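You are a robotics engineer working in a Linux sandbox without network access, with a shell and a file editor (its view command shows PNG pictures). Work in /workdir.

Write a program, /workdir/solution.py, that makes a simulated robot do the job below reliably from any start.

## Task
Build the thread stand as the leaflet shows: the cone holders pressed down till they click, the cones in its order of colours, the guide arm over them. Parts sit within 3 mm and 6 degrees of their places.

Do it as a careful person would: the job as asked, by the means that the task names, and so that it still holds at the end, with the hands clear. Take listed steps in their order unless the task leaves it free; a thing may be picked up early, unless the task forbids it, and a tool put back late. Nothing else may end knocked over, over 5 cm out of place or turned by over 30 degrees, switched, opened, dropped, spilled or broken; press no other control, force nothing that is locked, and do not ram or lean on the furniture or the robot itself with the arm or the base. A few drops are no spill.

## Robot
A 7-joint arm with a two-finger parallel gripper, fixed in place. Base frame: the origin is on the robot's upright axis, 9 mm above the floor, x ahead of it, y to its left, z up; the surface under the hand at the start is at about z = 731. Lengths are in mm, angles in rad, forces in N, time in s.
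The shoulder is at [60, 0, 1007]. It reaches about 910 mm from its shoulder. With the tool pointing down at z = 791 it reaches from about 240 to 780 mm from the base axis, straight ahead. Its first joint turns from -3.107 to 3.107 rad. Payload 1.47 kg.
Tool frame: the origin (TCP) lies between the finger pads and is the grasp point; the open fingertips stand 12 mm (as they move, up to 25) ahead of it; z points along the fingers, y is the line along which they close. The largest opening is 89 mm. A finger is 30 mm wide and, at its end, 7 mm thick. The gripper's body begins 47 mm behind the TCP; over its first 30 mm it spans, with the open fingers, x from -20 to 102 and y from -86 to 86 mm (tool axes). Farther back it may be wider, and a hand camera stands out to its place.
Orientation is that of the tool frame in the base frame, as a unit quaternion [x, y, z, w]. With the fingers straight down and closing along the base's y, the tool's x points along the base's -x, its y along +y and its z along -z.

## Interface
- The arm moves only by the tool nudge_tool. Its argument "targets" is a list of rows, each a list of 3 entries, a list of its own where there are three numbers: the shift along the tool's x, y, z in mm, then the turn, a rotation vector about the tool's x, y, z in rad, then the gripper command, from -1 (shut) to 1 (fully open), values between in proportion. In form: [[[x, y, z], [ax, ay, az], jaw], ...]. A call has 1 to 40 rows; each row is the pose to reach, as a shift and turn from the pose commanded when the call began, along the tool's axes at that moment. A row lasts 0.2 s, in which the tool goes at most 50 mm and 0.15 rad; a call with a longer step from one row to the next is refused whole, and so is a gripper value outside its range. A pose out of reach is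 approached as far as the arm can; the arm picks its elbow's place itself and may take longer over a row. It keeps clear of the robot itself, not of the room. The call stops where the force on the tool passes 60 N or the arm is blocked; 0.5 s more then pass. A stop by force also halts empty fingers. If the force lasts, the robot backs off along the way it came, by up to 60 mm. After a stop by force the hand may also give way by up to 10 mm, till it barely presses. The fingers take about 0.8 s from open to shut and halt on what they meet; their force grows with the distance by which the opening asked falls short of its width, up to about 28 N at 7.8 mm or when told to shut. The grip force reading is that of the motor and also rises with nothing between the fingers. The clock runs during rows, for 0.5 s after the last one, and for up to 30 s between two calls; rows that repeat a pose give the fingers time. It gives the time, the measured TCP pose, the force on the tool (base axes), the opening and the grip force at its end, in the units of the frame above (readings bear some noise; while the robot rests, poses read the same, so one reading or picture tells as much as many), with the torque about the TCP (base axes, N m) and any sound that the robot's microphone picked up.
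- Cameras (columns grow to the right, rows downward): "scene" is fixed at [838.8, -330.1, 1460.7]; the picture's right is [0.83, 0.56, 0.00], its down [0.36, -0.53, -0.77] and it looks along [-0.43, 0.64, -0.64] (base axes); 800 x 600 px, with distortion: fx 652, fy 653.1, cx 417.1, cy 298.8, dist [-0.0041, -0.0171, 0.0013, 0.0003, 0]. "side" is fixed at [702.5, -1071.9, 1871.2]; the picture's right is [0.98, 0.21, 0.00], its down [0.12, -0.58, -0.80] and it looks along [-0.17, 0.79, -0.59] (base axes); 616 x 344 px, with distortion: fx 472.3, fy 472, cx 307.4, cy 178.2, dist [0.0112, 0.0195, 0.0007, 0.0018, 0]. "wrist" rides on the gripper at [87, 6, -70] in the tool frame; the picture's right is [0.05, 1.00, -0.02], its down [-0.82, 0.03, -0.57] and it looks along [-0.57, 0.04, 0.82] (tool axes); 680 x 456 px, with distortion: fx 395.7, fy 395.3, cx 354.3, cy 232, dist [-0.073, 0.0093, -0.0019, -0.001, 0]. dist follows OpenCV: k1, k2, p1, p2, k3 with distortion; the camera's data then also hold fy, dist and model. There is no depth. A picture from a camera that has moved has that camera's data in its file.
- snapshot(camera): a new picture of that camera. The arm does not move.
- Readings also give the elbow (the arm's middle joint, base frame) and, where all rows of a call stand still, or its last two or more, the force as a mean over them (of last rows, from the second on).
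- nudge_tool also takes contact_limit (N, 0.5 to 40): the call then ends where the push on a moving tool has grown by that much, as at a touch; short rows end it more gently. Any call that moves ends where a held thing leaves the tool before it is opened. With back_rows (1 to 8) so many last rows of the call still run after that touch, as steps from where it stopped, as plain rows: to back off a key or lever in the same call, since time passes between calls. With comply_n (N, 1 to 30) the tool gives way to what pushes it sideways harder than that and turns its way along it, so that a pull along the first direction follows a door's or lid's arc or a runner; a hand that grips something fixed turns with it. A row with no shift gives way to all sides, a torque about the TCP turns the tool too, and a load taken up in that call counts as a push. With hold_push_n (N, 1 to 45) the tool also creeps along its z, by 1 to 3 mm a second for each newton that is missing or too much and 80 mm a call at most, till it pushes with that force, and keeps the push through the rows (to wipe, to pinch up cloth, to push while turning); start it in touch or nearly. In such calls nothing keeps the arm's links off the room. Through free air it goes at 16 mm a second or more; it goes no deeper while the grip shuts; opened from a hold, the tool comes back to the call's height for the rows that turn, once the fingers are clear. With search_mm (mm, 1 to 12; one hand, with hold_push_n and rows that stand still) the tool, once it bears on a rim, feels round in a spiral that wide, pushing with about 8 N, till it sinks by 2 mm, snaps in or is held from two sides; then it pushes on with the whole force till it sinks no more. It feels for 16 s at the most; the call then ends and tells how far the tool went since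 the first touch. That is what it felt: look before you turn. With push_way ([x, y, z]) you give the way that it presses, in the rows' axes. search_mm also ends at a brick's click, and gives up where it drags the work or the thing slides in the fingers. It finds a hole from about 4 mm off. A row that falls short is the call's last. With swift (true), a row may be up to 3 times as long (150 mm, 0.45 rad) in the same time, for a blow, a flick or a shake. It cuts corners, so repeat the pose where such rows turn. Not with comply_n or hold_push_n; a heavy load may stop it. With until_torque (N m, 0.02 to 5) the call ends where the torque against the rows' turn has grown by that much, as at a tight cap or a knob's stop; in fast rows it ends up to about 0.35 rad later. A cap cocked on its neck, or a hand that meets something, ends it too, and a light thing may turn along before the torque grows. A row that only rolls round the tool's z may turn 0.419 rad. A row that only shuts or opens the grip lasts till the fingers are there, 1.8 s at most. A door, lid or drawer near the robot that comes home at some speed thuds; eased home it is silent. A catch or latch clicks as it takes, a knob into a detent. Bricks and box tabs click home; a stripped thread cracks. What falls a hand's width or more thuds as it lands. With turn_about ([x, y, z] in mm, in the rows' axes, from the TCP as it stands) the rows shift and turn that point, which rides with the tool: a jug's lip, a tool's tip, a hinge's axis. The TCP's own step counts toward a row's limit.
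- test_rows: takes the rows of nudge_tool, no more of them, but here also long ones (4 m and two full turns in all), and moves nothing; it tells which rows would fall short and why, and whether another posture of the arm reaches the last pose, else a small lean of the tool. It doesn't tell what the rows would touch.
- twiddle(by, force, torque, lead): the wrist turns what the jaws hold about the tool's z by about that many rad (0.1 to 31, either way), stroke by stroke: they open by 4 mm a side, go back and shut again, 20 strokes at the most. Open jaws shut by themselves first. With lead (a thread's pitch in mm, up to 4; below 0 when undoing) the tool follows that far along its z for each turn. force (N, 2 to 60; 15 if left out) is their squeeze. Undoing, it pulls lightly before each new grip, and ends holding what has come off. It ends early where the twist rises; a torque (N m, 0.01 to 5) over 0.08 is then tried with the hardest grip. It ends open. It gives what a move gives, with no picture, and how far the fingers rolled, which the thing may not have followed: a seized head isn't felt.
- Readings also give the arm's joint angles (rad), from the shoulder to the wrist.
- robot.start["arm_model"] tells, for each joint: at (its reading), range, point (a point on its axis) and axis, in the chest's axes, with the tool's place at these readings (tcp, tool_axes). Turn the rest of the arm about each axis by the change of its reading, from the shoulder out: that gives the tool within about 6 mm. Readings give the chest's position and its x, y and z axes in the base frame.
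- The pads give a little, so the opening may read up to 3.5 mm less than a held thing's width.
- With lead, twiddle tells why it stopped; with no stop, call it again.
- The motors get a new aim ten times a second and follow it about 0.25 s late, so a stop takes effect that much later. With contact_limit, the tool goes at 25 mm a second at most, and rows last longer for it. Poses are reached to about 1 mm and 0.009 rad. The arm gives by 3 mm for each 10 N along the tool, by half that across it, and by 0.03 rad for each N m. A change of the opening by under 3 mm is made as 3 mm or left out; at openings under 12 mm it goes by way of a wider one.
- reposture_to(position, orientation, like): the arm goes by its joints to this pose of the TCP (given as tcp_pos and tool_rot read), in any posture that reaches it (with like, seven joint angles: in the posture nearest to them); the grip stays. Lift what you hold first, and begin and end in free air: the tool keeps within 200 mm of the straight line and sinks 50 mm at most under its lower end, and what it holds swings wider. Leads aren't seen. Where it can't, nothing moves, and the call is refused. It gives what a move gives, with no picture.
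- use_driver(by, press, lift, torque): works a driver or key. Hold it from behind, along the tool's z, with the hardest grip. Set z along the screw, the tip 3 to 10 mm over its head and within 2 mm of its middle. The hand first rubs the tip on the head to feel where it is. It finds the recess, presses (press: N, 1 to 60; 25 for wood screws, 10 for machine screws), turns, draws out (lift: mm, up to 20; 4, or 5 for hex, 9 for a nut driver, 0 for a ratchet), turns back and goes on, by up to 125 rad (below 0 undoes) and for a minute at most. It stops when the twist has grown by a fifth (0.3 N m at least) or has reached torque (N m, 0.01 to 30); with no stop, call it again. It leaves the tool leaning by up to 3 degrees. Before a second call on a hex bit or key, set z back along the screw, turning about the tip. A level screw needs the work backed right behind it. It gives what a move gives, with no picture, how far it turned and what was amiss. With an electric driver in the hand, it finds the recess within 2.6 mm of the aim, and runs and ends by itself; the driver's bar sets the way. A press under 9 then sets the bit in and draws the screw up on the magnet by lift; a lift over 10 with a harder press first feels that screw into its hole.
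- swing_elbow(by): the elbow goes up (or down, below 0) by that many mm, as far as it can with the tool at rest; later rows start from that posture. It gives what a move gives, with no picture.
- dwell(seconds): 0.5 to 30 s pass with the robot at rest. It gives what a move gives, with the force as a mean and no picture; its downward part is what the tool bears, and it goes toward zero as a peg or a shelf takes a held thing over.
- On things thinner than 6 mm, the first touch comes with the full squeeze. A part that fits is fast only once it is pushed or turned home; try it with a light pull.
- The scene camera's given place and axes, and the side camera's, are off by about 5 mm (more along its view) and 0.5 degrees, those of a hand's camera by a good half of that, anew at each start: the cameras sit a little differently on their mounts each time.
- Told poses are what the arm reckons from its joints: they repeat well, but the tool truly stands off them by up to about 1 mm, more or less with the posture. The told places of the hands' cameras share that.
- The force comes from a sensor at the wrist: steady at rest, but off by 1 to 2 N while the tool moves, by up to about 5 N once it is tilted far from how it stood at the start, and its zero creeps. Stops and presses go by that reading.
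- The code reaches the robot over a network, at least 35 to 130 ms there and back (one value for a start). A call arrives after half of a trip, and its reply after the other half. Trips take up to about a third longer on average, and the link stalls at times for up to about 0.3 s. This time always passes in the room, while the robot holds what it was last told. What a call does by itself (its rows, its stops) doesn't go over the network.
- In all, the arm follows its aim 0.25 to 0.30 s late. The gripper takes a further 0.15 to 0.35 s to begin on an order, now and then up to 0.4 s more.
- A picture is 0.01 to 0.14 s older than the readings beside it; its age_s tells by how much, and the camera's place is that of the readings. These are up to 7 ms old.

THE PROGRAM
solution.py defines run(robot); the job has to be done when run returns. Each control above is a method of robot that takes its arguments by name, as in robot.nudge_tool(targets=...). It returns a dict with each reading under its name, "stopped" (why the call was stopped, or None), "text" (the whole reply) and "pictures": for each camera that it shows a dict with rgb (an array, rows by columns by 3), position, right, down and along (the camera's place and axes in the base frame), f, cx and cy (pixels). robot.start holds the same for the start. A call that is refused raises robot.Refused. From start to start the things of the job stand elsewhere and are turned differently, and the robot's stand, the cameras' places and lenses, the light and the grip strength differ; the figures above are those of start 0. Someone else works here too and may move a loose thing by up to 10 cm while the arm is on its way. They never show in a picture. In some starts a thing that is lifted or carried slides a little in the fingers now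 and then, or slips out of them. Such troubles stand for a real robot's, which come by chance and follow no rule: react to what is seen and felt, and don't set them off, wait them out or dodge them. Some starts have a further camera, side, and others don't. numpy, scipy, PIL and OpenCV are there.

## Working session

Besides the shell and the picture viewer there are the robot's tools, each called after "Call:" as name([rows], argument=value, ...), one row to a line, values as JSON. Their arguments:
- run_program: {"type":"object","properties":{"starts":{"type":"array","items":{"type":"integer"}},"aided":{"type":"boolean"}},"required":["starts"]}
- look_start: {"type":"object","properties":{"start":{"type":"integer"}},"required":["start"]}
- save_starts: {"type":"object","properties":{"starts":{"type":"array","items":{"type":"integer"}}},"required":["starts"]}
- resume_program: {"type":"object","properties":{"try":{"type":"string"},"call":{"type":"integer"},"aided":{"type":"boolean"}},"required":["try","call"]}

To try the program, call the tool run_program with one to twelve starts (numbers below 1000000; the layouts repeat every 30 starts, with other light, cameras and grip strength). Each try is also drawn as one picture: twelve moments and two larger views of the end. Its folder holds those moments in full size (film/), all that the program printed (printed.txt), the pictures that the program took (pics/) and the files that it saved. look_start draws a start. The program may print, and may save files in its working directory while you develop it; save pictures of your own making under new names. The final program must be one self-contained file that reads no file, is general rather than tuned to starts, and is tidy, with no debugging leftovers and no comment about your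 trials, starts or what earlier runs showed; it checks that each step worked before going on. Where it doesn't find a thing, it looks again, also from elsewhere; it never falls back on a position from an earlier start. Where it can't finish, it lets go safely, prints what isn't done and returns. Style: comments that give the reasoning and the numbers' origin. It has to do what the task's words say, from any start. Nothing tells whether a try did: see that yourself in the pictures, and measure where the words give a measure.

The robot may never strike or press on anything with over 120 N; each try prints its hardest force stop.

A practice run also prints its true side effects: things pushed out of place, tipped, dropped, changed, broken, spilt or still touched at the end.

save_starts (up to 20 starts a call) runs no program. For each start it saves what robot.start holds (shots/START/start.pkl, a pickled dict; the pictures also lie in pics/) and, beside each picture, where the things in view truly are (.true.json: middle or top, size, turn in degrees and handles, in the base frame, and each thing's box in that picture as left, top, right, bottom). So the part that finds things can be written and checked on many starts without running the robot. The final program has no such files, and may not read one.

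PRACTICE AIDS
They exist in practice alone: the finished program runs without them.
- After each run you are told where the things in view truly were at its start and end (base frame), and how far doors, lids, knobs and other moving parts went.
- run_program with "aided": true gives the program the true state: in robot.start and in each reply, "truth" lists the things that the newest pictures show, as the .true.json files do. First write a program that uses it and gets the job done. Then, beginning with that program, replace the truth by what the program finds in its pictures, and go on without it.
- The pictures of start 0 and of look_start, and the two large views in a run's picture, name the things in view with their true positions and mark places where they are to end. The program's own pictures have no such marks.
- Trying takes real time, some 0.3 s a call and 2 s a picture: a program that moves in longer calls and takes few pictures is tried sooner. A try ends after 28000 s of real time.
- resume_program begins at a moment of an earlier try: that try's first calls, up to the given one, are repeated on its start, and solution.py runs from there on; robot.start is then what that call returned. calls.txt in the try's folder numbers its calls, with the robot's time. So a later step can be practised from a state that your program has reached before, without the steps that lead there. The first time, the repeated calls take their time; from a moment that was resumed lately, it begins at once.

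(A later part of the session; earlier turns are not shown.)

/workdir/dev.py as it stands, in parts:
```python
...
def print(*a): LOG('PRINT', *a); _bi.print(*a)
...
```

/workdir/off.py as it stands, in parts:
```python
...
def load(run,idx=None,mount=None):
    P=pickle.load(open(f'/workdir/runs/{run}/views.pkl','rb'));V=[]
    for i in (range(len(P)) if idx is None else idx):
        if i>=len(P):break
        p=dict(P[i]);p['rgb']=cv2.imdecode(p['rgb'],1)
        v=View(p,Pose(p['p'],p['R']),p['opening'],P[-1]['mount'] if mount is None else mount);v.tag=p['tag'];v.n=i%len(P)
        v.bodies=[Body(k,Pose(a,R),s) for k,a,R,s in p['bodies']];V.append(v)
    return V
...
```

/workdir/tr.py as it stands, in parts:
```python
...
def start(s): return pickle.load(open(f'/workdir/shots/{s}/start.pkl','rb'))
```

```bash
cd /workdir && sed -n 1,290p src/80_job.py
```

```text
# ---------------------------------------------------------------- the job

class Job:
    def __init__(self, robot):
        self.arm, self.scene, self.plan, self.tint = Arm(robot), None, None, None
        self.searches = 0       # each search looks from other places than the one before
        # The scene camera is aimed at the work; the task gives the bench's height to about 1 cm.
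        camera = robot.start["pictures"]["scene"]
        eye, along = np.array(camera["position"]), np.array(camera["along"])
        self.middle = eye + along * (740 - eye[2]) / along[2]

    # ---- looking

    def look(self):
        view = self.arm.look()
        view.paint = paints(view, self.tint)
        return view

    def travel(self, goal, least_height=OVER_ALL):
        # A load goes slower, so that it isn't thrown far should it slip.
        step = 28.0 if self.scene.held else 45.0
        self.arm.glide(self.plan.route(goal, least_height, step), step)
        self.arm.raise_elbow()

    def rise(self):
        """Up to where the joints may swing the hand freely, well above the mast."""
        if self.scene:
            self.travel(self.plan.raised(self.arm.aim, 370))
        else:
            self.arm.shift(max(0, self.middle[2] + 390 - self.arm.aim.p[2]) * UP)

    def untwist(self):
        """Bring the arm back to its plain posture if strong leans have turned it out of it."""
        arm = self.arm
        if arm.twisted():
            with contextlib.suppress(Trouble):
                self.rise()
            azimuth = arm.azimuth(arm.tool.p)
            arm.repose(Pose(arm.place(450, azimuth, max(arm.tool.p[2], self.scene.floor + 420)),
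                            hand_axes(azimuth)))

    def overview(self, round_=0):
        """Five pictures that cover the bench; each round takes them from other places."""
        arm, views = self.arm, []
        self.rise()
        for offset in np.linspace(-0.9, 0.9, 5):
            azimuth = arm.azimuth(self.middle) + offset + (0, 0.22, -0.22)[round_ % 3]
            radius = 420 + 100 * offset ** 2 + (0, 90, -50)[round_ % 3]
            # A lean of 0.55 rad points the camera nearly straight down.
            arm.repose(Pose(arm.place(radius, azimuth, self.middle[2] + 540),
                            hand_axes(azimuth, 0.55)))
            views.append(arm.look())
        self.tint = bench_tint(views, self.middle)
        for view in views:
            view.paint = paints(view, self.tint)
        return views

    def survey(self):
        """Find the base, the leaflet and the parts, and calibrate the camera on the base."""
        views = []
        for round_ in range(3):
            views += self.overview(round_)
            top = find_top(views, self.middle)
            base = find_base(views, self.middle[2], lambda point: within(top, point) > 0)
            if base is None:
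                continue
            self.scene = scene = Scene(top, base)
            self.plan = Planner(self.arm, scene)
            scene.leaflet = find_leaflet(views, base.pose([0, 260, 0]), base.pose.yaw)
            scene.take_stock(views, calibrated=False)
            if scene.leaflet and not any(map(scene.lacking, COUNT)):
                break
        if not self.scene or not self.scene.leaflet or self.scene.lacking("mast"):
            raise Trouble("the pictures don't show the base, the leaflet and the mast")
        # The far pictures tell the base's size from its distance.
        far = [v for v in views if v.inside(v.project(scene.base.corners())).mean() > 0.7]
        self.calibrate(far)
        for view in views:
            view.remount(self.arm.mount)
        scene.take_stock(views, calibrated=True)
        [REC(v, b) for v in views for b in scene.bodies()]

    def calibrate(self, far):
        """Look at the base from four sides, and from more till one fit suits the pictures."""
        arm, scene, close = self.arm, self.scene, []
        for spin, lean, height in ((0, 0.45, 230), (1.5, 0.15, 200), (0, 0, 160), (-1.5, 0.15, 200),
                                   (1.0, 0.3, 300), (-1.0, 0.3, 300), (0.4, 0.2, 320), (0, 0.5, 330)):
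            goal = Pose(scene.base.pose([0, 20, height]),
                        hand_axes(scene.base.pose.yaw + np.pi / 2 + spin, lean))
            if arm.reaches(goal) and arm.room(goal, WIDE_OPEN, scene.obstacles(), scene.floor) > 25:
                self.travel(goal)
                close.append(self.look())
                if len(close) >= 4:
                    scene.base = calibrate(scene.base, close + far, arm.mount)
                    LOG("CALIB", scene.base.pose.p, scene.base.scale, np.array([support(scene.base, [v]) for v in close]), self.arm.mount)
                    if support(scene.base, close) > 0.55:
                        return
        if support(scene.base, close) < 0.4:
            raise Trouble("the pictures of the base don't agree")

    def read_order(self):
        """The cones' order on the leaflet, which has to read the same from two places."""
        leaflet, readings = self.scene.leaflet, []
        heading = leaflet.pose.yaw + np.pi / 2
        for aside, back, height in ((0, 250, 400), (-90, 220, 370), (-150, 200, 340),
                                    (60, 280, 420), (-60, 180, 330)):
            place = leaflet.pose([aside, 0, 0]) - back * level(heading) + height * UP
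            self.travel(self.plan.raised(Pose(place, hand_axes(heading, 1.1)), 0))
            view = self.look()
            page = find_leaflet([view], leaflet.pose.p, leaflet.pose.yaw, coarse=False) or leaflet
            readings.append(read_leaflet(view, page))
            LOG("ORDER", readings[-1]); REC(view, page)
            if readings[-1] and readings.count(readings[-1]) == 2:
                return readings[-1]
        if sum(r is not None for r in readings) == 1:
            return next(filter(None, readings))
        raise Trouble("the cones' order can't be read from the leaflet")

    def views_of(self, point):
        """Pictures of the place from three sides."""
        arm, scene, views = self.arm, self.scene, []
        self.untwist()
        self.searches += 1
        radius = np.clip(arm.radius(point) - 30, 350, 660)
        for side in range(3):
            out, aside, _ = 95 * level(2 * np.pi / 3 * side + self.searches)
            azimuth = arm.azimuth(point) + aside / radius
            goal = Pose(arm.place(radius + out, azimuth, scene.floor + 330),
                        hand_axes(azimuth, 0.5 - out / 400))
            while arm.room(goal, WIDE_OPEN, scene.obstacles(), scene.floor, scene.held) < 30:
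                goal = goal.shifted(20 * UP)
            self.travel(self.plan.raised(goal, 0))
            views.append(self.look())
        return views

    def update(self, views, point):
        """Find anew all that has moved or lacks; what fell, fell from this point."""
        scene = self.scene
        scene.find_stand(views)
        scene.forget_gone(views)
        for kind in filter(scene.lacking, COUNT):
            if kind == "mast":
                scene.add_mast(views, dropped_at=point)
                part = (scene.of_kind("mast") or [None])[0]  # LOG
            else:
                part = find_anew(views, scene.model(kind), scene.on_bench, scene.bodies())
                scene.loose += [part] if part else []
            LOG("ANEW", kind, part and (part.middle(), part.pose.tilt)); [REC(v, part) for v in views]

    def seek(self, kind, point):
        """Look for a part round this place, then all over the bench."""
        self.update(self.views_of(point), point)
        if self.scene.lacking(kind):
            self.update(self.overview(self.searches), point)

    # ---- taking and letting go

    def choose(self, kind, slot):
        """The part that is best to take, its goals, and whether they are its seat."""
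        scene, plan = self.scene, self.plan
        parts, goals = scene.of_kind(kind), plan.seat_goals(kind, slot)
        # What has fallen on the stand is in the way of the others.
        on_stand = [part for part in parts if scene.base.distance(part.corners()).min() < 15
                    and not scene.stands(part)]
        for choice in filter(None, (on_stand, parts)):
            ways = [(plan.grasp(part, goals).cost, part, goals) for part in choice]
            for part in choice:
                for detour, stopover in plan.stopovers(part, goals):
                    if min(way[0] for way in ways) > detour:
                        ways.append((detour + plan.grasp(part, stopover).cost, part, stopover))
                    if min(way[0] for way in ways) < AWKWARD:
                        break
            cost, part, next_goals = min(ways, key=lambda way: way[0])
            if cost < np.inf:
                return part, next_goals, next_goals is goals
        any(map(self.draw_out, parts))
        scene.loose = [part for part in scene.loose if part.kind != kind]    # to be sought again
        raise Trouble("it lies where the hand can't take it" if parts else "no picture shows it")

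    def draw_out(self, part):
        """Slide a part away from what it lies against. False if the hand can't get at it."""
        arm, way = self.arm, self.plan.rake(part)
        if way:
            self.untwist()
            self.travel(self.plan.raised(way[0].shifted(60 * UP), OVER_ALL))
            way = self.plan.rake(self.scene.sight(part, self.look(), 9))
        if not way:
            return False
        tool, opening, shift = way
        LOG("RAKE", arm.coordinates(tool), shift)
        arm.set_opening(opening)
        self.travel(tool.shifted(25 * UP), 25)
        arm.lower(tool.shifted(-10 * UP), 3, 1.5)
        arm.follow(arm.line(arm.aim, arm.aim.shifted(shift), 3), contact_limit=8)
        arm.shift(40 * UP)
        arm.set_opening(WIDE_OPEN)
        return True

    def pick(self, part, goals):
        """Look at the part from above and again between the fingers, then take it."""
        arm, scene, plan = self.arm, self.scene, self.plan
        top = part.corners()[:, 2].max() - scene.floor
        self.untwist()
        self.travel(plan.raised(plan.grasp(part, goals).tool, max(OVER_ALL, top + 45)))
        view = self.look()
        part = scene.sight(part, view, 9)
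        if scene.forget_gone([view]):
            raise Trouble("the picture shows that something near it has moved")
        cost, tool, opening = plan.grasp(part, goals)
        if cost == np.inf:
            raise Trouble("there is no room for the hand")
        LOG("GRASP", part.kind, arm.coordinates(tool), cost, opening)
        arm.set_opening(opening)
        self.travel(plan.raised(tool, top + 15), top + 15)
        if arm.lower(tool, 6) and arm.tool.p[2] > tool.p[2] + 2:
            scene.loose.remove(part)    # it doesn't lie as was thought, and is to be sought again
            raise Trouble("the fingers met something on their way down")
        view = self.look()
        part = scene.sight(part, view, 4)
        scene.loose.remove(part)
        if scene.stands(part) and part.kind != "mast":
            # Its apparent size here, at a known height, later tells how far it has slid.
            part = refine(part, [view], [2, 2, 0, 0, 0, 0.03 * (part.kind in SYMMETRY), 0.02])
        self.shut_on(part)
        scene.held = plan.in_hand(part, arm.tool)

    def shut_on(self, part):
        arm, width = self.arm, grip_width(part)
        arm.grip(0)
        LOG("GRIP", width, arm.opening, arm.reply["grasp_force"])
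        # The pads give by 3.5 mm and the foam by up to half its width. A fallen part may be
        # held elsewhere than at its grip point.
        exact = part.kind != "cushion" and self.scene.stands(part)
        if abs(arm.opening - width) > (6 if exact else 0.65 * width):
            raise Lost(f"the fingers closed to {arm.opening:.0f} mm, not on its {width:.0f} mm")

    def let_go(self, clear):
        """Open a little, as neighbours stand close, and rise till the hand is this high."""
        arm = self.arm
        arm.grip(max(grip_width(self.scene.held), arm.opening) + 12)
        self.scene.held = None
        arm.glide([arm.aim.shifted(20 * UP), self.plan.raised(arm.aim.shifted(20 * UP), clear)], 30)
        arm.set_opening(WIDE_OPEN)

    def aim_at(self, goals):
        """The hand's pose for putting the held part down, and how far above that it stops."""
        for spare in (1.0, 0.0):
            setting = self.plan.setting(self.scene.held, goals, self.scene.obstacles(), spare)
            if setting:
                return setting
        raise Trouble("as it sits in the fingers, the hand has no room to put it down")

    def set_down(self, goals):
        """Put the held part on the bench, by touch, and look at how it came to rest."""
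        arm, scene = self.arm, self.scene
        tool, drop = self.aim_at(goals)
        self.travel(tool.shifted(40 * UP), 60)
        with contextlib.suppress(Trouble):
            scene.sight_held(self.look())
            tool, drop = self.aim_at(goals)
        self.travel(tool.shifted(20 * UP), 20)
        arm.lower(tool.shifted((drop or -2) * UP), 3, 2.0)
        self.let_go(OVER_ALL)
        self.update(self.views_of(tool.p), tool.p)

    def put_aside(self):
        """Draw the held part off any pin that it may be on, and put it on the bench."""
        arm, held = self.arm, self.scene.held
        arm.glide([self.plan.raised(arm.aim.shifted(30 * UP), OVER_ALL)], 30)
        self.untwist()
        stopovers = self.plan.stopovers(held.moved(arm.tool @ held.pose))
        self.set_down([goal for _, goals in stopovers for goal in goals])

    # ---- putting a part in its place

    def line_up(self, slot):
        """Hold the part over its pin or hole, and measure both in one picture."""
        arm, scene, kind = self.arm, self.scene, self.scene.held.kind
        for attempt in range(4):
            tool, drop = self.aim_at(self.plan.seat_goals(kind, slot))
            over = tool.shifted((scene.stroke(kind) + 22) * UP)
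            if scene.held.shape is SHAPES["mast"]:
                # Its foot's near edge is to show against the middle of the socket's hole.
                mouth = scene.base.world([0, SOCKET_Y, SOCKET_TOP])
                sight, ahead = (over @ arm.lens).p - mouth, np.cross(UP, tool.R[:, 1])
                over = over.shifted((22 * sight @ ahead / sight[2] - MAST_HALF) * ahead)
            self.travel(over, 60)
            view = self.look()
            if not scene.sight_stand(view, scene.sight_held(view)) and attempt == 0:
                self.update(self.views_of(scene.base.pose.p), scene.base.pose.p)
```

```bash
cd /workdir && sed -n 291,530p src/80_job.py
```

```text
                continue
            tool, drop = self.aim_at(self.plan.seat_goals(kind, slot))
            # If it has swung far, the hand has to lean differently and looks again from there.
            if norm(turn_of(tool.R @ arm.aim.R.T)) < 0.15:
                return tool, drop
        raise Trouble("it can't be lined up with the stand")

    def thread(self, slot):
        """Bring the held part 10 mm onto its pin or into its hole. Gives the setting's plan."""
        arm, kind = self.arm, self.scene.held.kind
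        stroke = self.scene.stroke(kind)
        # The chamfers take up 2 mm, so further tries go round the measured place at 2.5 mm.
        offsets = [0 * UP] + [2.5 * level(a * np.pi / 3) for a in (0, 3, 1, 4, 2, 5)]
        if kind == "mast":
            offsets += [x * level(0) for x in (5, -5, 8, -8)]    # the way in which it could swing
        for offset in offsets:
            tool, drop = self.line_up(slot)
            tool = tool.shifted(about_z(bearing(np.cross(UP, tool.R[:, 1]))) @ offset)
            if kind == "cushion":
                tool = tool.shifted(self.feel_depth(tool.shifted(stroke * UP)))
                if self.ease_on(tool.shifted(stroke * UP)):
                    return tool, drop
            else:
                arm.glide([tool.shifted((stroke + 12) * UP), tool.shifted((stroke + 5) * UP)])
                # A chamfer needs up to 10 N to push the arm aside.
                arm.lower(tool.shifted((stroke - 10) * UP), 10, 1.5)
                if arm.tool.p[2] < tool.p[2] + stroke - 5:
                    return tool, drop
            LOG("RIM", arm.tool.p[2] - tool.p[2] - stroke, offset)
            arm.shift(15 * UP)
        raise Trouble("it bears on something instead of sliding on")

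    def feel_depth(self, tip):
        """How far the pose is off in which a cushion should meet the tip of its pin.

        A squeezed cushion's size doesn't tell its distance from the camera, so the error lies
        along the line of sight. Its height shows when the pin touches beside the hole.
        """
        arm = self.arm
        beside = tip.shifted(10 * np.cross(UP, tip.R[:, 1]))
        arm.glide([beside.shifted(12 * UP), beside.shifted(6 * UP)])
        arm.lower(beside.shifted(-4 * UP), 1.5, 0.7)
        early = arm.tool.p[2] - tip.p[2]
        if early < -2.5:
            early = 0       # nothing slides upwards: it has given way to the touch
        sight = (tip @ arm.lens).p - (tip @ self.scene.held.pose).p
        error = early * sight / sight[2]
        LOG("FEEL", early, arm.force)
        arm.glide([arm.aim.shifted(4 * UP)])
        arm.settle(tip.shifted(error + 4 * UP))
        return error

    def ease_on(self, tip):
        """Get a cushion over its pin, from the pose in which it meets the tip; True if it went.

        Squeezed, its hole is too narrow, and out of a light grip it creeps in a few seconds. So
        the grip eases only here, as the pin takes over.
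        """
        arm, scene = self.arm, self.scene
        pin_top = (tip @ scene.held.pose).p[2]
        arm.lower(tip, 4, 1.0)
        LOG("TIP", arm.tool.p - tip.p)
        arm.set_opening(grip_width(scene.held) - 5)
        for depth in (5, 10, 16):
            # Foam that springs back loses touch with the pads for a moment.
            with contextlib.suppress(Lost):
                arm.lower(tip.shifted(-depth * UP), 12, 1.0)
        with contextlib.suppress(Trouble):     # if it isn't in the fingers, it has slid down
            if scene.sight_held(self.look()).pose.p[2] > pin_top - 4:
                self.shut_on(scene.held)
                return False
        return True

    def press_till_click(self, home):
        """Aim deeper and deeper; the arm's give turns that into a push of up to about 55 N."""
        arm = self.arm
        for beyond in (4, 8, 12, 16, 20, 24):
            stopped = arm.follow(arm.line(arm.aim, home.shifted(-beyond * UP), 1.2))
            LOG("PRESS", beyond, arm.tool.p - home.p, arm.force, arm.heard)
            if stopped or self.clicked():
                break
        arm.follow([arm.aim.at_height(arm.tool.p[2])])

    def clicked(self):
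        return "snap" in self.arm.heard or "click" in self.arm.heard

    def insert(self, slot):
        arm, scene, kind = self.arm, self.scene, self.scene.held.kind
        leans = self.aim_at(self.plan.seat_goals(kind, slot))[0].R[2, 2] > -0.85
        if leans:       # then the camera sees little of the stand, so that is measured first
            self.face_seat(kind, slot)
            self.look_at_seat(kind, slot)
        tool, drop = self.thread(slot)
        if drop or kind == "cushion":
            with contextlib.suppress(Lost):     # the pin guides it from here on
                arm.lower(tool.shifted(drop * UP), 12)
        elif kind == "holder":
            # Its catch begins to bear 13 mm above the seat.
            arm.lower(tool.shifted(16 * UP), 15)
            self.press_till_click(tool)
        else:
            arm.lower(tool.shifted(8 * UP), 15)
            arm.lower(tool.shifted(-10 * UP), 12, 1.2)
            if arm.tool.p[2] > tool.p[2] + 12:
                raise Trouble("it jams above its seat")
        LOG("OVER SEAT", arm.tool.p - tool.p, drop)
        top = scene.seat(kind, slot).p[2] + HEIGHT[kind] * scene.base.scale - scene.floor
        self.let_go(max(top + 30, OVER_ALL))
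        if tool.R[2, 2] > -0.85:
            self.face_seat(kind, slot)

    def press_from_above(self, kind, slot, height):
        """Push down a part that sits too high, with the fingertips on either side of its pin."""
        arm, seat = self.arm, self.scene.seat(kind, slot)
        gap = {"mast": 0, "guide": 0, "holder": 14, "dish": 48}.get(kind, 18)
        top = seat.p + HEIGHT[kind] * self.scene.base.scale * UP
        home = Pose(top + tip_ahead(gap) * UP, hand_axes(seat.yaw + np.pi / 2))
        self.untwist()
        self.travel(self.plan.raised(home.shifted((height + 25) * UP), OVER_ALL))
        arm.grip(gap)
        arm.lower(home.shifted((height + 3) * UP), 10)
        if kind == "holder":
            self.press_till_click(home)
        else:
            arm.lower(home.shifted(-5 * UP), 15, 1.2)
        arm.glide([self.plan.raised(home.shifted(40 * UP), OVER_ALL)], 30)
        arm.grip(WIDE_OPEN)

    def face_seat(self, kind, slot):
        """Go to where the camera has a plain view of the seat."""
        seat = self.scene.seat(kind, slot)
        place = seat.p + (HEIGHT[kind] * self.scene.base.scale + 70) * UP
        self.untwist()
        self.travel(self.plan.raised(Pose(place, hand_axes(seat.yaw + np.pi / 2, 0.1)), OVER_ALL))

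    def look_at_seat(self, kind, slot):
        """A picture in which the stand has been measured, if need be after a search for it."""
        scene = self.scene
        for _ in range(2):
            view = self.look()
            part = (scene.held.moved(view.tool @ scene.held.pose) if scene.held else
                    Body(kind, scene.seat(kind, slot), scene.base.scale))
            if scene.sight_stand(view, part):
                return view
            scene.find_stand(self.views_of(scene.base.pose.p))
            self.face_seat(kind, slot)
        return self.look()

    def is_seated(self, kind, slot):
        """Whether the part is seen in its place, if need be after pressing it down."""
        scene = self.scene
        for attempt in range(3):
            view = self.look_at_seat(kind, slot)
            height = scene.height_over_seat(kind, slot, view)
            if height is None:
                return False
            if height < 3 and (kind != "holder" or self.clicked()):
                scene.add_built(kind, slot, view)
                return True
            if attempt < 2:
                self.press_from_above(kind, slot, height)
        raise Stuck(f"it stays {height:.0f} mm above its seat" if height >= 3 else
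                    "no click was heard")

    def recover(self, kind, slot, trouble):
        """Get the hand free and empty, and find out where things are now."""
        arm, scene = self.arm, self.scene
        where = arm.tool.p
        if isinstance(trouble, Lost) or arm.reply["grasp_force"] < 1 or arm.opening < 5:
            scene.held = None
        if scene.held:
            self.put_aside()
            return False
        arm.grip(max(arm.opening, grip_width(scene.model(kind)) + 12))
        if where[2] < scene.floor + 330:
            arm.glide([self.plan.raised(arm.aim.shifted(40 * UP), OVER_ALL)], 30)
        arm.set_opening(WIDE_OPEN)
        if norm((where - scene.seat(kind, slot).p)[:2]) < 40:
            self.face_seat(kind, slot)
            if self.is_seated(kind, slot):
                return True
        self.seek(kind, where)
        return False

    def mount(self, kind, slot):
        """Put one part in its place, starting over after each mishap."""
        trouble = None
        self.arm.heard = ""
        for _ in range(12):
            try:
                if trouble and self.recover(kind, slot, trouble):
                    return
                trouble = None
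                part, goals, direct = self.choose(kind, slot)
                self.pick(part, goals)
                if not direct:
                    self.set_down(goals)
                    continue
                self.insert(slot)
                if self.is_seated(kind, slot):
                    return
                raise Lost("the picture doesn't show it in its place")
            except Trouble as error:
                trouble = error
                print(f"{NAME[kind]}: {trouble}")
        raise Stuck(trouble or "it can't be brought to its seat")

    def withdraw(self):
        """Leave the hand empty, open and well above the bench."""
        arm, scene = self.arm, self.scene
        with contextlib.suppress(Trouble, arm.robot.Refused):
            if scene and scene.held:
                self.put_aside()
        with contextlib.suppress(Trouble, arm.robot.Refused):
            arm.grip(min(arm.opening + 25, WIDE_OPEN))
            self.rise()


def run(robot):
    job = Job(robot)
    slots = (-1, 0, 1)
    steps = [(kind, slot) for kind in ("dish", "cushion", "holder") for slot in slots]
    steps += list(zip(CONES, slots)) + [("mast", 0), ("guide", 0)]
    try:
        job.survey()
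        steps[9:12] = zip(job.read_order(), slots)
        while steps:
            LOG("=====", *steps[0])
            job.mount(*steps[0])
            steps.pop(0)
        print("The thread stand is built.")
    except (Trouble, Stuck, robot.Refused) as error:
        print(f"Stopped: {error}. Not mounted: {', '.join(NAME[kind] for kind, _ in steps)}.")
    job.withdraw()
```

```bash
cd /workdir && grep -n "=====\|PRINT" runs/025_start131/log.txt | head -40; cat lg.sh; cat runs/025_start131/printed.txt | tail -20
```

```text
57:===== dish -1
89:===== dish 0
116:===== dish 1
145:===== cushion -1
185:===== cushion 0
224:===== cushion 1
266:===== holder -1
301:===== holder 0
337:===== holder 1
353:PRINT cone holder: it slipped out of the fingers
445:PRINT cone holder: the arm fell short of its goal
447:PRINT cone holder: the arm fell short of its goal
449:PRINT cone holder: the arm fell short of its goal
451:PRINT cone holder: the arm fell short of its goal
453:PRINT cone holder: the arm fell short of its goal
455:PRINT cone holder: the arm fell short of its goal
457:PRINT cone holder: the arm fell short of its goal
459:PRINT cone holder: the arm fell short of its goal
461:PRINT cone holder: the arm fell short of its goal
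463:PRINT cone holder: the arm fell short of its goal
464:PRINT Stopped: the arm fell short of its goal. Not mounted: cone holder, gold cone, rust cone, navy cone, mast, guide arm.
# lg.sh run pattern nlines
grep -n "" runs/$1/log.txt | sed -n "/$2/,\$p" | grep -v "ROUTE\|raise_elbow\|repose<\| miss " | sed 's/  */ /g; s/ q3 [-0-9.]*//; s/<[a-z_<]* \[/ [/' | cut -c1-${4:-150} | head -$3
cone holder: it slipped out of the fingers
cone holder: the arm fell short of its goal
cone holder: the arm fell short of its goal
cone holder: the arm fell short of its goal
cone holder: the arm fell short of its goal
cone holder: the arm fell short of its goal
cone holder: the arm fell short of its goal
cone holder: the arm fell short of its goal
cone holder: the arm fell short of its goal
cone holder: the arm fell short of its goal
cone holder: the arm fell short of its goal
Stopped: the arm fell short of its goal. Not mounted: cone holder, gold cone, rust cone, navy cone, mast, guide arm.
```

```bash
cd /workdir && sed -n 337,452p runs/025_start131/log.txt | grep -v "anew fit" | sed 's/  */ /g' | cut -c1-190; ls runs/025_start131
```

```text
===== holder 1
ROUTE 285.0 0 39.767
 388.0 glide<travel<pick<mount [ 674.1 -342.1 897.9] F [-0.7 0.6 0.1] op 88.4 0.1 q3 0.2/-0.4 1102 
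 VIEW 46 pick<mount
SIGHT holder [ 677.34 -346.4 733.9 ] [0.4 0.21 0. ] yaw 0.0 tilt 0.0 sup 0.789 col 0.897
 share rest [0.5035809]
GRASP holder [707.24 -0.51 778.52 -0.29 0.08 1.31] 2.484 54.942
ROUTE 58.135 0 28.98
 390.6 glide<travel<pick<mount [ 678. -344.8 820.1] F [-0.5 0.5 0.1] op 54.3 0.1 q3 0.2/-0.5 1121 
 393.3 lower<pick<mount [ 678. -344.7 778.9] F [-0.7 0.3 0.2] op 54.3 0.2 q3 0.2/-0.6 1104 
 VIEW 47 pick<mount
SIGHT holder [ 677.21 -347.06 733.9 ] [-0.13 -0.66 0. ] yaw 0.0 tilt 0.0 sup 0.618 col 0.903
 395.4 grip<shut_on<pick<mount [ 677.5 -344.5 778.7] F [-0.6 0.5 0.3] op 35.6 26.5 q3 0.2/-0.6 1105 
GRIP 36.714 35.6 26.5
ROUTE 185 0 26.137
 397.9 glide<travel<line_up<thread<in [ 675.4 -342.7 895.2] F [-0.6 0.4 0.2] op 0.0 21.8 q3 0.2/-0.5 1143 stopped in row 6: the held thing left the tool; the 
PRINT cone holder: it slipped out of the fingers
 400.0 grip<recover<mount [ 675.4 -342.6 894.9] F [-0.7 0.6 -0.1] op 48.4 0.0 q3 0.2/-0.5 1143 
 401.9 glide<recover<mount [ 675. -342.9 934.8] F [-0.8 0.5 -0.1] op 48.4 0.1 q3 0.2/-0.5 1144 
ROUTE 135.0 0 41.957
 405.7 glide<travel<views_of<seek<rec [ 719.2 -268.6 1064.2] F [ 0. -0.1 0.5] op 88.4 0.1 q3 0.6/-0.4 1215 
 406.9 raise_elbow<travel<views_of<se [ 718.9 -268.3 1064.2] F [-0.1 -0.2 0.3] op 88.4 0.0 q3 0.4/-0.3 1221 {'out of reach, approached as far as the arm can': 'row 1'} 
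 VIEW 48 views_of<seek<recover<mount
ROUTE 135.0 0 33.244
 409.5 glide<travel<views_of<seek<rec [ 556. -271.4 1064.2] F [ 0.8 -0.3 1.4] op 88.4 0.2 q3 0.4/0.2 1303 
 VIEW 49 views_of<seek<recover<mount
ROUTE 135.0 0 33.295
 412.1 glide<travel<views_of<seek<rec [ 625.7 -418. 1064.5] F [0. 0.2 0.5] op 88.4 0.0 q3 0.3/-0.2 1235 
 VIEW 50 views_of<seek<recover<mount
 share rest [0.6174746, 0.9485644, 0.3763831]
ANEW holder (array([ 607.15, -298.1 , 752.25]), 1.6707963267948966)
ROUTE 160.0 0 22.619
 435.2 glide<travel<pick<mount [ 604.6 -293.3 901.6] F [-0.8 0.8 -0.1] op 88.4 0.1 q3 0.2/-0.4 1173 
 VIEW 51 pick<mount
SIGHT holder [ 628.59 -300.44 754.15] [ 0.11 0.04 -0.26] yaw -96.114 tilt 1.683 sup 0.795 col 0.699
 share rest [0.5156323]
GRASP holder [618.62 -0.49 768.53 -0.29 -0.2 -0.01] 4.844 55.27
ROUTE 156.007 0 21.547
 438.5 glide<travel<pick<mount [ 604.6 -293.5 823.1] F [-0.8 0.8 0. ] op 55.6 0.1 q3 0.2/-0.4 1157 
 441.4 lower<pick<mount [ 604.8 -293.4 768.5] F [-0.8 0.9 -0.2] op 55.6 0.1 q3 0.2/-0.4 1137 
 VIEW 52 pick<mount
SIGHT holder [ 628.57 -300.3 752.85] [-0.02 0.13 -1.3 ] yaw -95.871 tilt 1.692 sup 0.731 col 0.213
 443.4 grip<shut_on<pick<mount [ 605.3 -293.6 769.2] F [-0.8 0.6 2.4] op 39.3 26.5 q3 0.2/-0.4 1137 
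GRIP 36.942 39.3 26.5
ROUTE 310 0 48.206
 453.7 glide<travel<set_down<mount [481.9 204.4 973.9] F [-0.9 0.9 0.2] op 39.3 26.3 q3 0.6/-0.2 1272 
 456.1 glide<travel<set_down<mount [481.9 203.6 811.3] F [-0.9 0.5 -0.4] op 39.3 26.6 q3 0.5/-0.3 1239 
 457.2 raise_elbow<travel<set_down<mo [482.1 204.2 811.9] F [-1.2 0.7 -0.4] op 39.3 26.6 q3 0.4/-0.2 1244 {'out of reach, approached as far as the arm can': 'row 1'} 
 VIEW 53 set_down<mount
HELD [27.9 -1.15 10.04] [0.23 1.15 2.21] [-0.04 2.04 0.01] 0.495 0.35
ROUTE 20 0 60.0
 459.2 glide<travel<set_down<mount [483.1 202.8 793.9] F [-0.9 0.8 -0.4] op 39.3 27.2 q3 0.4/-0.2 1234 
 460.1 raise_elbow<travel<set_down<mo [483.1 202.9 794.1] F [-0.8 0.9 -0.3] op 39.3 27.0 q3 0.4/-0.2 1234 {'out of reach, approached as far as the arm can': 'row 1'} 
 463.4 lower<set_down<mount [483.7 203.3 774.1] F [-1.1 0.6 0.4] op 39.3 26.8 q3 0.4/-0.2 1226 stopped in row 12: the force on the tool changed by 
 465.0 grip<let_go<set_down<mount [483.7 203.3 774.1] F [-0.9 0.6 0.1] op 50.7 0.1 q3 0.4/-0.2 1226 
 467.5 glide<let_go<set_down<mount [482.8 203.6 897.3] F [-0.9 0.7 -0.3] op 50.7 0.2 q3 0.4/-0.1 1260 
ROUTE 135.0 0 60.0
 471.5 glide<travel<views_of<set_down [ 379. 239.9 1063.5] F [ 0.4 -0.6 0.5] op 88.9 0.0 q3 0.3/0.4 1255 
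 472.6 raise_elbow<travel<views_of<se [ 379.1 239.9 1063.4] F [ 0.4 -0.4 0.6] op 88.9 0.1 q3 0.2/0.2 1261 {'out of reach, approached as far as the arm can': 'row 1'} 
 VIEW 54 views_of<set_down<mount
ROUTE 135.0 0 60.0
 475.1 glide<travel<views_of<set_down [ 430.4 102.8 1064.6] F [ 0.6 -0.5 0.7] op 88.9 0.1 q3 0.1/0.1 1248 
 VIEW 55 views_of<set_down<mount
ROUTE 135.0 0 60.0
 477.7 glide<travel<views_of<set_down [ 545.4 222. 1063.3] F [-0.1 -0.1 -0.1] op 88.9 0.1 q3 0.2/0.0 1301 
 VIEW 56 views_of<set_down<mount
ANEW holder (array([483.12, 206.71, 752.25]), 1.6707963267948966)
ROUTE 135.0 0 60.0
 482.9 glide<travel<pick<mount [468.9 197.8 896.3] F [ 0.8 -0.9 1.1] op 88.9 0.1 q3 -1.5/0.4 1279 
 484.1 raise_elbow<travel<pick<mount [468.9 197.6 896.2] F [ 0.8 -1. 1.3] op 88.9 0.0 q3 -1.5/0.0 1294 {'out of reach, approached as far as the arm can': 'row 1'} 
 VIEW 57 pick<mount
SIGHT holder [501.21 218.61 754.58] [-0.01 0.37 0.18] yaw -57.173 tilt 1.685 sup 0.829 col 0.975
GRASP holder [454.33 0.45 768.71 0.11 0.89 -0.12] 5.461 54.942
ROUTE 56.007 0 29.834
 486.4 glide<travel<pick<mount [469.1 198.7 817.5] F [ 0.9 -1.1 1.4] op 54.9 0.0 q3 -2.2/0.1 1228 
 487.8 raise_elbow<travel<pick<mount [469.2 198.5 817.5] F [ 0.8 -1.2 1.2] op 54.9 0.0 q3 -2.7/-0.1 1253 {'out of reach, approached as far as the arm can': 'row 1'} 
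 490.4 lower<pick<mount [469.6 197.9 768.8] F [ 0.6 -1.2 1. ] op 54.9 0.1 q3 -2.5/0.0 1190 
 VIEW 58 pick<mount
SIGHT holder [500.86 218.38 753.84] [-0.35 -0.23 -0.74] yaw -57.275 tilt 1.698 sup 0.659 col 0.907
 492.5 grip<shut_on<pick<mount [469.3 197.9 768.7] F [ 0.8 -1. 1.6] op 35.9 26.9 q3 -2.5/0.0 1190 
GRIP 36.942 35.9 26.9
ROUTE 135.0 0 26.489
 498.1 glide<travel<face_seat<insert< [ 501.2 -133.4 922.4] F [-0.3 0.1 -0.1] op 35.9 26.6 q3 -1.3/-2.3 1203 
 499.8 raise_elbow<travel<face_seat<i [ 500.9 -133.7 922.5] F [-0.6 0.2 -0.2] op 35.9 27.4 q3 -0.5/-2.9 1248 {'out of reach, approached as far as the arm can': 'row 1'} 
 VIEW 59 look_at_seat<insert<mount
BASE [-0.1 -0.22 0. ] 0.077 0.797
ROUTE 60 0 22.107
 502.1 glide<travel<line_up<thread<in [ 507. -139.1 904.1] F [-1. 0.3 -0.3] op 35.9 27.4 q3 -0.5/-2.7 1131 {'out of reach, approached as far as the arm can': 'row 6 (row 6: joint 6, 7 at its
PRINT cone holder: the arm fell short of its goal
 503.1 glide<put_aside<recover<mount [ 505.3 -138.6 913.8] F [-0.9 0.2 -0.6] op 35.9 27.1 q3 -0.5/-2.7 1136 {'out of reach, approached as far as the arm can': 'row 2 (row 2: joint 6, 7 at it
PRINT cone holder: the arm fell short of its goal
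 504.2 glide<put_aside<recover<mount [ 503.1 -137.6 923.6] F [-0.7 0.4 -0.6] op 35.9 26.3 q3 -0.5/-2.7 1146 {'out of reach, approached as far as the arm can': 'row 2 (row 2: joint 6, 7 at it
PRINT cone holder: the arm fell short of its goal
 505.0 glide<put_aside<recover<mount [ 501.6 -137.8 927. ] F [-1. 0.7 -1.1] op 35.9 26.6 q3 -0.5/-2.7 1147 {'out of reach, approached as far as the arm can': 'row 1 (row 1: joint 6, 7 at its
PRINT cone holder: the arm fell short of its goal
 505.9 glide<put_aside<recover<mount [ 501.3 -137.4 932. ] F [-0.7 0.4 -0.3] op 35.9 27.2 q3 -0.5/-2.7 1151 {'out of reach, approached as far as the arm can': 'row 1 (row 1: joint 6, 7 at it
calls.txt
film
film.png
log.txt
pics
printed.txt
solution.py
views.pkl
```

```bash
cd /workdir && python3 -c "
import pickle
s=pickle.load(open('shots/0/start.pkl','rb'))
m=s['arm_model']
for k,v in m.items(): print(k,v)
"; grep -n "out of reach" runs/025_start131/log.txt | sed -n '12,16p' | cut -c150-520; tail -5 runs/025_start131/log.txt | cut -c1-300; head -5 runs/025_start131/calls.txt; grep -n " 49[2-9]\.\| 50[0-3]\." runs/025_start131/calls.txt
```

```text
at [1.11038, -0.19234, -0.00698, 2.0361, -0.00227, 1.29748, -2.03593]
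range [[-3.05433, 3.05433], [-2.02458, 2.05949], [-3.05433, 3.05433], [-0.05236, 3.15905], [-3.05433, 3.05433], [-1.65806, 3.10669], [-3.05433, 3.05433]]
point [[60.0, 0.0, 0.0], [60.0, 0.0, 0.0], [35.1, -50.2, 287.6], [58.4, -4.2, 297.6], [216.3, 309.0, 279.9], [216.3, 309.0, 279.9], [250.6, 376.8, 182.9]]
axis [[0.0, 0.0, 1.0], [-0.8959, 0.4444, 0.0], [-0.0849, -0.1712, 0.9816], [-0.8928, 0.4505, 0.0013], [0.4335, 0.8598, -0.2697], [-0.893, 0.45, -0.0009], [0.0009, -0.0002, -1.0]]
slides [False, False, False, False, False, False, False]
tcp [250.8, 376.8, 33.1]
tool_axes [[-1.0, 0.0016, -0.0009], [0.0016, 1.0, -0.0002], [0.0009, -0.0002, -1.0]]
ar as the arm can': 'row 6 (row 6: joint 6, 7 at its end (1 is at the shoulder); short by 5.0 mm and 0.122 rad)'} 
r as the arm can': 'row 2 (row 2: joint 6, 7 at its end (1 is at the shoulder); short by 9.0 mm and 0.0 rad)'} 
r as the arm can': 'row 2 (row 2: joint 6, 7 at its end (1 is at the shoulder); short by 9.0 mm and 0.0 rad)'} 
r as the arm can': 'row 1 (row 1: joint 6, 7 at its end (1 is at the shoulder); short by 6.0 mm and 0.0 rad)'} 
r as the arm can': 'row 1 (row 1: joint 6, 7 at its end (1 is at the shoulder); short by 6.0 mm and 0.0 rad)'} 
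    511.1 glide<put_aside<withdraw [ 493.9 -136.   958.8] F [-0.5  0.4 -0.3] op 35.9 27.2 q3 -0.5/-2.7 1171 {'out of reach, approached as far as the arm can': 'row 1 (row 1: joint 6, 7 at its end (1 is at the shoulder); short by 6.0 mm and 0.0 rad)'} 
    513.0 grip<withdraw [ 493.8 -135.9  959.9] F [-0.7  0.3 -0.2] op 61.1 0.0 q3 -0.5/-2.7 1175 {'heard': 'thud, thud, thud'} 
ROUTE 135.0 0 59.599
    514.0 glide<travel<rise<withdraw [ 491.7 -135.5  966.6] F [-0.8  0.3 -0.2] op 61.1 0.1 q3 -0.5/-2.7 1179 {'out of reach, approached as far as the arm can': 'row 2 (row 2: joint 6, 7 at its end (1 is at the shoulder); short by 17.0 mm and 0.0 rad)'} 
real 694.19 cpu 87.248
1 1.6 s nudge_tool
2 5.0 s reposture_to
3 5.1 s snapshot
4 6.7 s reposture_to
5 6.8 s snapshot
218:218 492.5 s nudge_tool
219:219 498.1 s nudge_tool
220:220 499.8 s swing_elbow
221:221 499.9 s snapshot
222:222 502.1 s nudge_tool
223:223 503.1 s nudge_tool
```

```bash
cd /workdir && cat mkstate.py e5b.py mke.sh drop.py mkd.sh; cat rep.py
```

```text
# python3 mkstate.py RUN nbuilt  -> state.pkl (scene as at that step, the step's part missing)
from t11 import *
run,n=sys.argv[1],int(sys.argv[2]); sc,arm=scene_of(run)
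for k,s in STEPS[:n+1]: sc.loose.remove(sc.of_kind(k)[0])
st=int(run.split('start')[1]); V=load(run,range(5)); S=start(st%30)
c=S['pictures']['scene'];m=c['position']+c['along']*(740-c['position'][2])/c['along'][2]
P=pickle.load(open(f'runs/{run}/views.pkl','rb'))
pl=lambda b:(b.kind,b.pose.p,b.pose.R,b.scale)
for p in S['pictures'].values(): p.pop('rgb')
D=dict(top=sc.top,base=pl(sc.base),leaflet=pl(sc.leaflet),loose=[pl(b) for b in sc.loose],n=n,tint=bench_tint(V,m),mount=P[-1]['mount'],start=S,steps=STEPS)
open('state.py','w').write('import pickle,base64\nSTATE=pickle.loads(base64.b64decode(%r))\n'%__import__('base64').b64encode(pickle.dumps(D)))
def run(robot):
    D=STATE
    class R:
        start=D['start']
        def __getattr__(s,k): return getattr(robot,k)
    job=Job(R()); arm=job.arm; arm.read(robot.start); arm.aim=arm.tool; arm.mount[:]=D['mount']; job.tint=D['tint']
    B=lambda t:Body(t[0],Pose(t[1],t[2]),t[3])
    sc=job.scene=Scene(D['top'],B(D['base'])); sc.leaflet=B(D['leaflet']); sc.loose=[B(t) for t in D['loose']]
    job.plan=Planner(arm,sc)
    for k,s in D['steps'][:D['n']]: sc.built.append(Body(k,sc.base.pose.inverse()@sc.seat(k,s),sc.base.scale))
    k,s=D['steps'][D['n']]
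    job.recover(k,s,Lost('x')); job.mount(k,s)
cd /workdir; cat src/*.py $1 dev.py > solution.py; python3 -m py_compile solution.py

# ======== DEV: forced drops ========
DROP_P = dict(dish=0.4, cushion=0.4, holder=0.3, gold=0.3, rust=0.3, navy=0.3, mast=1.0, guide=0.7)
_pending, _rng, _truth, _seen = [], [], {}, set()
_mount, _follow2, _look2, _LOG = Job.mount, Arm.follow, Arm.look, LOG
def _m(self, kind, slot):
    if not _rng: _rng.append(np.random.default_rng(int(abs(self.middle[0]) * 1000 + SEED)))
    _pending[:] = [_rng[0].uniform(0.15, 0.97)] * int(_rng[0].random() < DROP_P[kind])
    return _mount(self, kind, slot)
def _f2(self, poses, **k):
    if _pending and 'line_up' in [f.name for f in _tb.extract_stack()]:
        n = max(2, int(_pending.pop() * (len(poses) - 4)))
        _follow2(self, poses[:n - 1]); self.set_opening(self.opening + 30)
        try: _follow2(self, poses[n - 1:n + 3])
        except Lost: pass
        LOG('DROP', self.tool.p)
        raise Lost('dropped')
    return _follow2(self, poses, **k)
def _l2(self):
    snap = self.robot.snapshot
    class R:
        def snapshot(_, **k):
            r = snap(**k); T = r.get('truth') or []
            T = T['things'] if isinstance(T, dict) else T
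            _truth[len(_views)] = T
            return r
    robot, self.robot = self.robot, R()
    try: return _look2(self)
    finally: self.robot = robot
def LOG(*a):
    _LOG(*a)
    if a[0] == 'ANEW':
        S = {(tuple(int(x) for x in t['centre']), t.get('tilt')) for n in range(len(_views) - 3, len(_views)) for t in _truth.get(n, []) if a[1] in t['name'] and ('rest' in t['name']) == (a[1] == 'rest')}
        if a[2]: S = sorted(S, key=lambda s: norm(np.array(s[0]) - a[2][0]))[:1]
        _LOG('TRUE', *S)
def print(*a):
    LOG('PRINT', *a)
    if a[0][:3] in ('Sto', 'The'): _bi.print(a[0][:70])
Job.mount, Arm.follow, Arm.look = _m, _f2, _l2
cd /workdir; (cat src/*.py dev.py drop.py; echo "SEED = $1"; echo "$2") > solution.py; python3 -m py_compile solution.py
import sys,glob,re
for d in sorted(glob.glob(f'/workdir/runs/{sys.argv[1]}_*'),key=lambda d:int(d.split('start')[1])):
    print('##',d.split('/')[-1]);step=''
    for n,l in enumerate(open(d+'/log.txt'),1):
        if l[:5]=='=====':step=l[6:].strip()
        if re.search(sys.argv[2],step+'|'+l):print(n,step,'|',re.sub(' +',' ',l.strip())[:int(sys.argv[3]) if len(sys.argv)>3 else 150])
```

```bash
cd /workdir && ls runs | sed 's/_start.*//' | sort | uniq -c | tr '\n' ' '; echo; for r in 015 016 017 018 019 020 021 022 023 024 025; do echo -n "$r: TIP $(cat runs/${r}_*/log.txt | grep -c '^TIP') "; cat runs/${r}_*/log.txt | grep "PRINT cushion" | sort | uniq -c | tr '\n' ';' | sed 's/  */ /g; s/PRINT cushion//g'; echo; done
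```

```text
      1 003       4 004       3 005       3 006       1 007       1 008       1 009       1 010       3 011       1 012       1 013       4 014       1 015       1 016       6 017       8 018       1 019      12 020       3 021       8 022       8 023       1 024      12 025       3 026       1 027       1 028       4 029 
015: TIP 0 
016: TIP 0 
017: TIP 0 
018: TIP 0  1 : it slipped out of the fingers; 2 : the picture doesn't show it in its place; 1 : the picture no longer shows the cushion where it was;
019: TIP 0 
020: TIP 0  2 : it slipped out of the fingers; 4 : the fingers met something on their way down; 3 : the picture doesn't show it in its place; 3 : the picture no longer shows the cushion where it was; 1 : there is no room for the hand;
021: TIP 0  5 : dropped; 2 : it slipped out of the fingers; 1 : the picture doesn't show it in its place;
022: TIP 0  5 : dropped; 1 : the picture doesn't show it in its place;
023: TIP 24  5 : dropped; 1 : the picture doesn't show the cushion as it was thought to lie;
024: TIP 0 
025: TIP 28 
```

```bash
cd /workdir && cat runs/02[1-5]_*/log.txt | grep "^PLACED" | python3 -c "
import sys,re,collections,numpy as np
D=collections.defaultdict(list)
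for l in sys.stdin:
    m=re.match(r'PLACED (\w+) \[(.*)\] (\S+) (\S+) (\S+)',l)
    z=float(m[2].split()[2]); D[m[1]].append((float(m[4]),round(z,1),m[5][:4]))
for k,v in D.items():
    v.sort(); print(k,len(v),v[:12], 'median',v[len(v)//2])
"; cat e6.py e6v.py; cat t20.sh
```

```text
dish 86 [(0.121, 75.4, '0.16'), (0.84, 0.7, '0.94'), (0.851, 0.1, '0.94'), (0.853, -0.7, '0.96'), (0.853, -0.2, '0.94'), (0.853, 1.2, '0.95'), (0.856, -0.3, '0.90'), (0.861, -0.8, '0.97'), (0.864, -0.2, '0.96'), (0.869, -0.5, '0.96'), (0.871, 0.7, '0.93'), (0.872, -0.0, '0.89')] median (0.909, -0.8, '0.94')
cushion 88 [(0.294, -1.1, '0.14'), (0.416, -2.5, '0.02'), (0.425, -3.0, '0.05'), (0.428, 3.4, '0.77'), (0.441, 3.8, '0.37'), (0.449, -0.7, '0.0'), (0.451, -1.4, '0.02'), (0.459, 3.1, '0.76'), (0.49, -2.4, '0.1'), (0.521, 4.6, '0.0'), (0.624, -1.9, '0.97'), (0.685, -1.2, '0.96')] median (0.894, -0.7, '0.97')
holder 83 [(0.134, -3.0, '0.00'), (0.134, 0.8, '0.01'), (0.144, 0.2, '0.04'), (0.151, -0.2, '0.02'), (0.165, -3.9, '0.01'), (0.174, -3.7, '0.02'), (0.563, 0.8, '0.78'), (0.567, 0.1, '0.96'), (0.57, 0.1, '0.97'), (0.575, 0.6, '0.73'), (0.582, 1.0, '0.77'), (0.587, 0.8, '0.94')] median (0.675, 1.2, '0.83')
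gold 20 [(0.697, -0.8, '0.73'), (0.707, -0.3, '0.73'), (0.708, 1.1, '0.60'), (0.758, 0.3, '0.63'), (0.759, -0.9, '0.72'), (0.77, 0.0, '0.71'), (0.795, -0.6, '0.71'), (0.795, -0.2, '0.71'), (0.813, -0.4, '0.72'), (0.814, -1.1, '0.73'), (0.819, -0.8, '0.68'), (0.821, 0.5, '0.65')] median (0.819, -0.8, '0.68')
rust 19 [(0.787, 0.2, '0.7'), (0.792, 0.9, '0.72'), (0.792, 1.0, '0.72'), (0.802, 0.1, '0.72'), (0.811, -1.2, '0.68'), (0.822, 0.2, '0.72'), (0.824, 0.7, '0.73'), (0.825, -0.2, '0.67'), (0.832, 0.4, '0.71'), (0.833, 0.8, '0.71'), (0.835, 0.6, '0.70'), (0.836, 0.0, '0.70')] median (0.833, 0.8, '0.71')
navy 20 [(0.165, -1.0, '0.0'), (0.731, -0.8, '0.70'), (0.733, 0.2, '0.67'), (0.751, 0.1, '0.66'), (0.753, 0.2, '0.67'), (0.761, 0.2, '0.69'), (0.775, 0.0, '0.66'), (0.776, 0.0, '0.68'), (0.782, -1.1, '0.62'), (0.787, 0.2, '0.63'), (0.791, 0.3, '0.69'), (0.799, 0.3, '0.69')] median (0.791, 0.3, '0.69')
mast 25 [(0.501, -2.9, 'None'), (0.515, -4.7, 'None'), (0.561, -2.5, 'None'), (0.571, -0.2, 'None'), (0.735, 1.7, 'None'), (0.758, 2.2, 'None'), (0.808, -1.2, 'None'), (0.817, -0.9, 'None'), (0.819, -1.6, 'None'), (0.821, -0.8, 'None'), (0.822, -0.3, 'None'), (0.823, -3.5, 'None')] median (0.824, -1.3, 'None')
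guide 17 [(0.715, -2.8, '0.77'), (0.748, -3.6, '0.58'), (0.748, -2.3, '0.56'), (0.749, -2.7, '0.78'), (0.755, -3.6, '0.32'), (0.759, -3.5, '0.54'), (0.827, -0.5, '0.69'), (0.862, -1.2, '0.62'), (0.862, -1.2, '0.73'), (0.873, -1.1, '0.40'), (0.88, -2.2, '0.80'), (0.9, -1.9, '0.79')] median (0.862, -1.2, '0.73')
def run(robot):
    job=Job(robot); job.survey(); arm,scene,plan=job.arm,job.scene,job.plan
    job.mount('holder',0)
    rng=np.random.default_rng(int(job.middle[0]*100)%1000)
    def truth(near):
        r=robot.snapshot(camera='wrist'); T=r['truth']; T=T['things'] if isinstance(T,dict) else T
        return min([t for t in T if 'cushion' in t['name']],key=lambda t:norm(np.array(t['centre'])-near),default=None)
    n=0
    for _ in range(2*NTRIAL):
      if n>=NTRIAL: break
      try:
        if not scene.held:
            if scene.lacking('cushion'): job.update(job.views_of(scene.base.pose.p),arm.tool.p)
            part,goals,direct=job.choose('cushion',0); job.pick(part,goals)
            if not direct: job.set_down(goals); continue
        tool,drop=job.line_up(0); tip=tool.shifted(scene.stroke('cushion')*UP); pin=scene.seat('cushion',0).p
        tip=tip.shifted(job.feel_depth(tip))
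        off=rng.uniform(-OFF,OFF,3)*[1,1,0]; tip=tip.shifted(tip.R@off); arm.settle(tip.shifted(4*UP))
        var=VARS[n%len(VARS)]; n+=1; w=grip_width(scene.held); info=[]
        note=lambda:info.append('%.1f:%.0f/%.0f'%(arm.tool.p[2]-tip.p[2],arm.opening,arm.reply['grasp_force']))
        def down(d,lim,pace=1.0):
            with contextlib.suppress(Lost): arm.lower(tip.shifted(-d*UP),lim,pace)
            note()
        VARIANT(var,arm,tip,w,down,note)
        arm.grip(w+15); scene.held=None
        c=truth(pin+50*UP); ok=c is not None and norm((np.array(c['centre'])-pin)[:2])<4 and c['centre'][2]<scene.floor+85
        LOG('TRIAL',var,int(ok),'%.1f %.1f'%tuple(off[:2]),c and int(c['centre'][2]-scene.floor),c and c.get('tilt') or 0,*info)
        if c is not None and c['centre'][2]>scene.floor+60:
            part=Body('cushion',Pose([*pin[:2],scene.floor+67.9*scene.base.scale+1]),scene.base.scale)
            t=plan.grasp_pose(part,bearing(tip.R[:,0]),0); t=t.shifted((c['centre'][2]-5-part.pose.p[2])*UP*(not ok)-2*UP)
            arm.glide([t]); arm.grip(w-9); scene.held=plan.in_hand(part,arm.tool)
            with contextlib.suppress(Lost): arm.follow(arm.line(arm.aim,t.shifted(30*UP),15))
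            arm.grip(0)
            if arm.opening<10: raise Lost('relift')
        else: arm.shift(40*UP); arm.set_opening(89)
      except Trouble as e:
        LOG('OOPS',e)
        if scene.held and arm.reply['grasp_force']>5 and arm.opening>10:
            with contextlib.suppress(Trouble): job.put_aside()
        scene.held=None; arm.grip(89); arm.shift(60*UP)
def VARIANT(var,arm,tip,w,down,note):
    if var=='A':
        down(0,4); arm.set_opening(w-5); down(5,12); down(10,12)
    if var=='B':
        down(8,2.5,0.7)
        with contextlib.suppress(Lost): arm.grip(w-5)
        note(); down(12,12)
    if var=='C':
        down(8,2.5,0.7)
        rows=[[[0,0,0],[0,0,0],2*o/89-1] for o in np.arange(w-3,arm.opening-7,-3.1)[::-1] for _ in range(2)]
        arm.read(arm.robot.nudge_tool(targets=rows)); arm.set_opening(w-3); note()
        down(12,12)
    if var=='D':
        down(8,2.5,0.7); arm.grip(w+8); note()
NTRIAL=48; VARS='ABCD'; OFF=1.5
grep -h "OOPS\|Error" runs/$1_*/log.txt | sort | uniq -c | cut -c1-120
for d in runs/$1_*; do echo $d $(grep -h TRIAL $d/log.txt | awk '{n[$2]++; k[$2]+=$3} END{for(v in n) printf "%s %d/%d\n",v,k[v],n[v]}' | sort); done
grep "TRIAL . 0" runs/$1_*/log.txt | sed 's/.*start//; s/.log.txt:TRIAL//' | sort -s -k2,2 | cut -c1-110
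```

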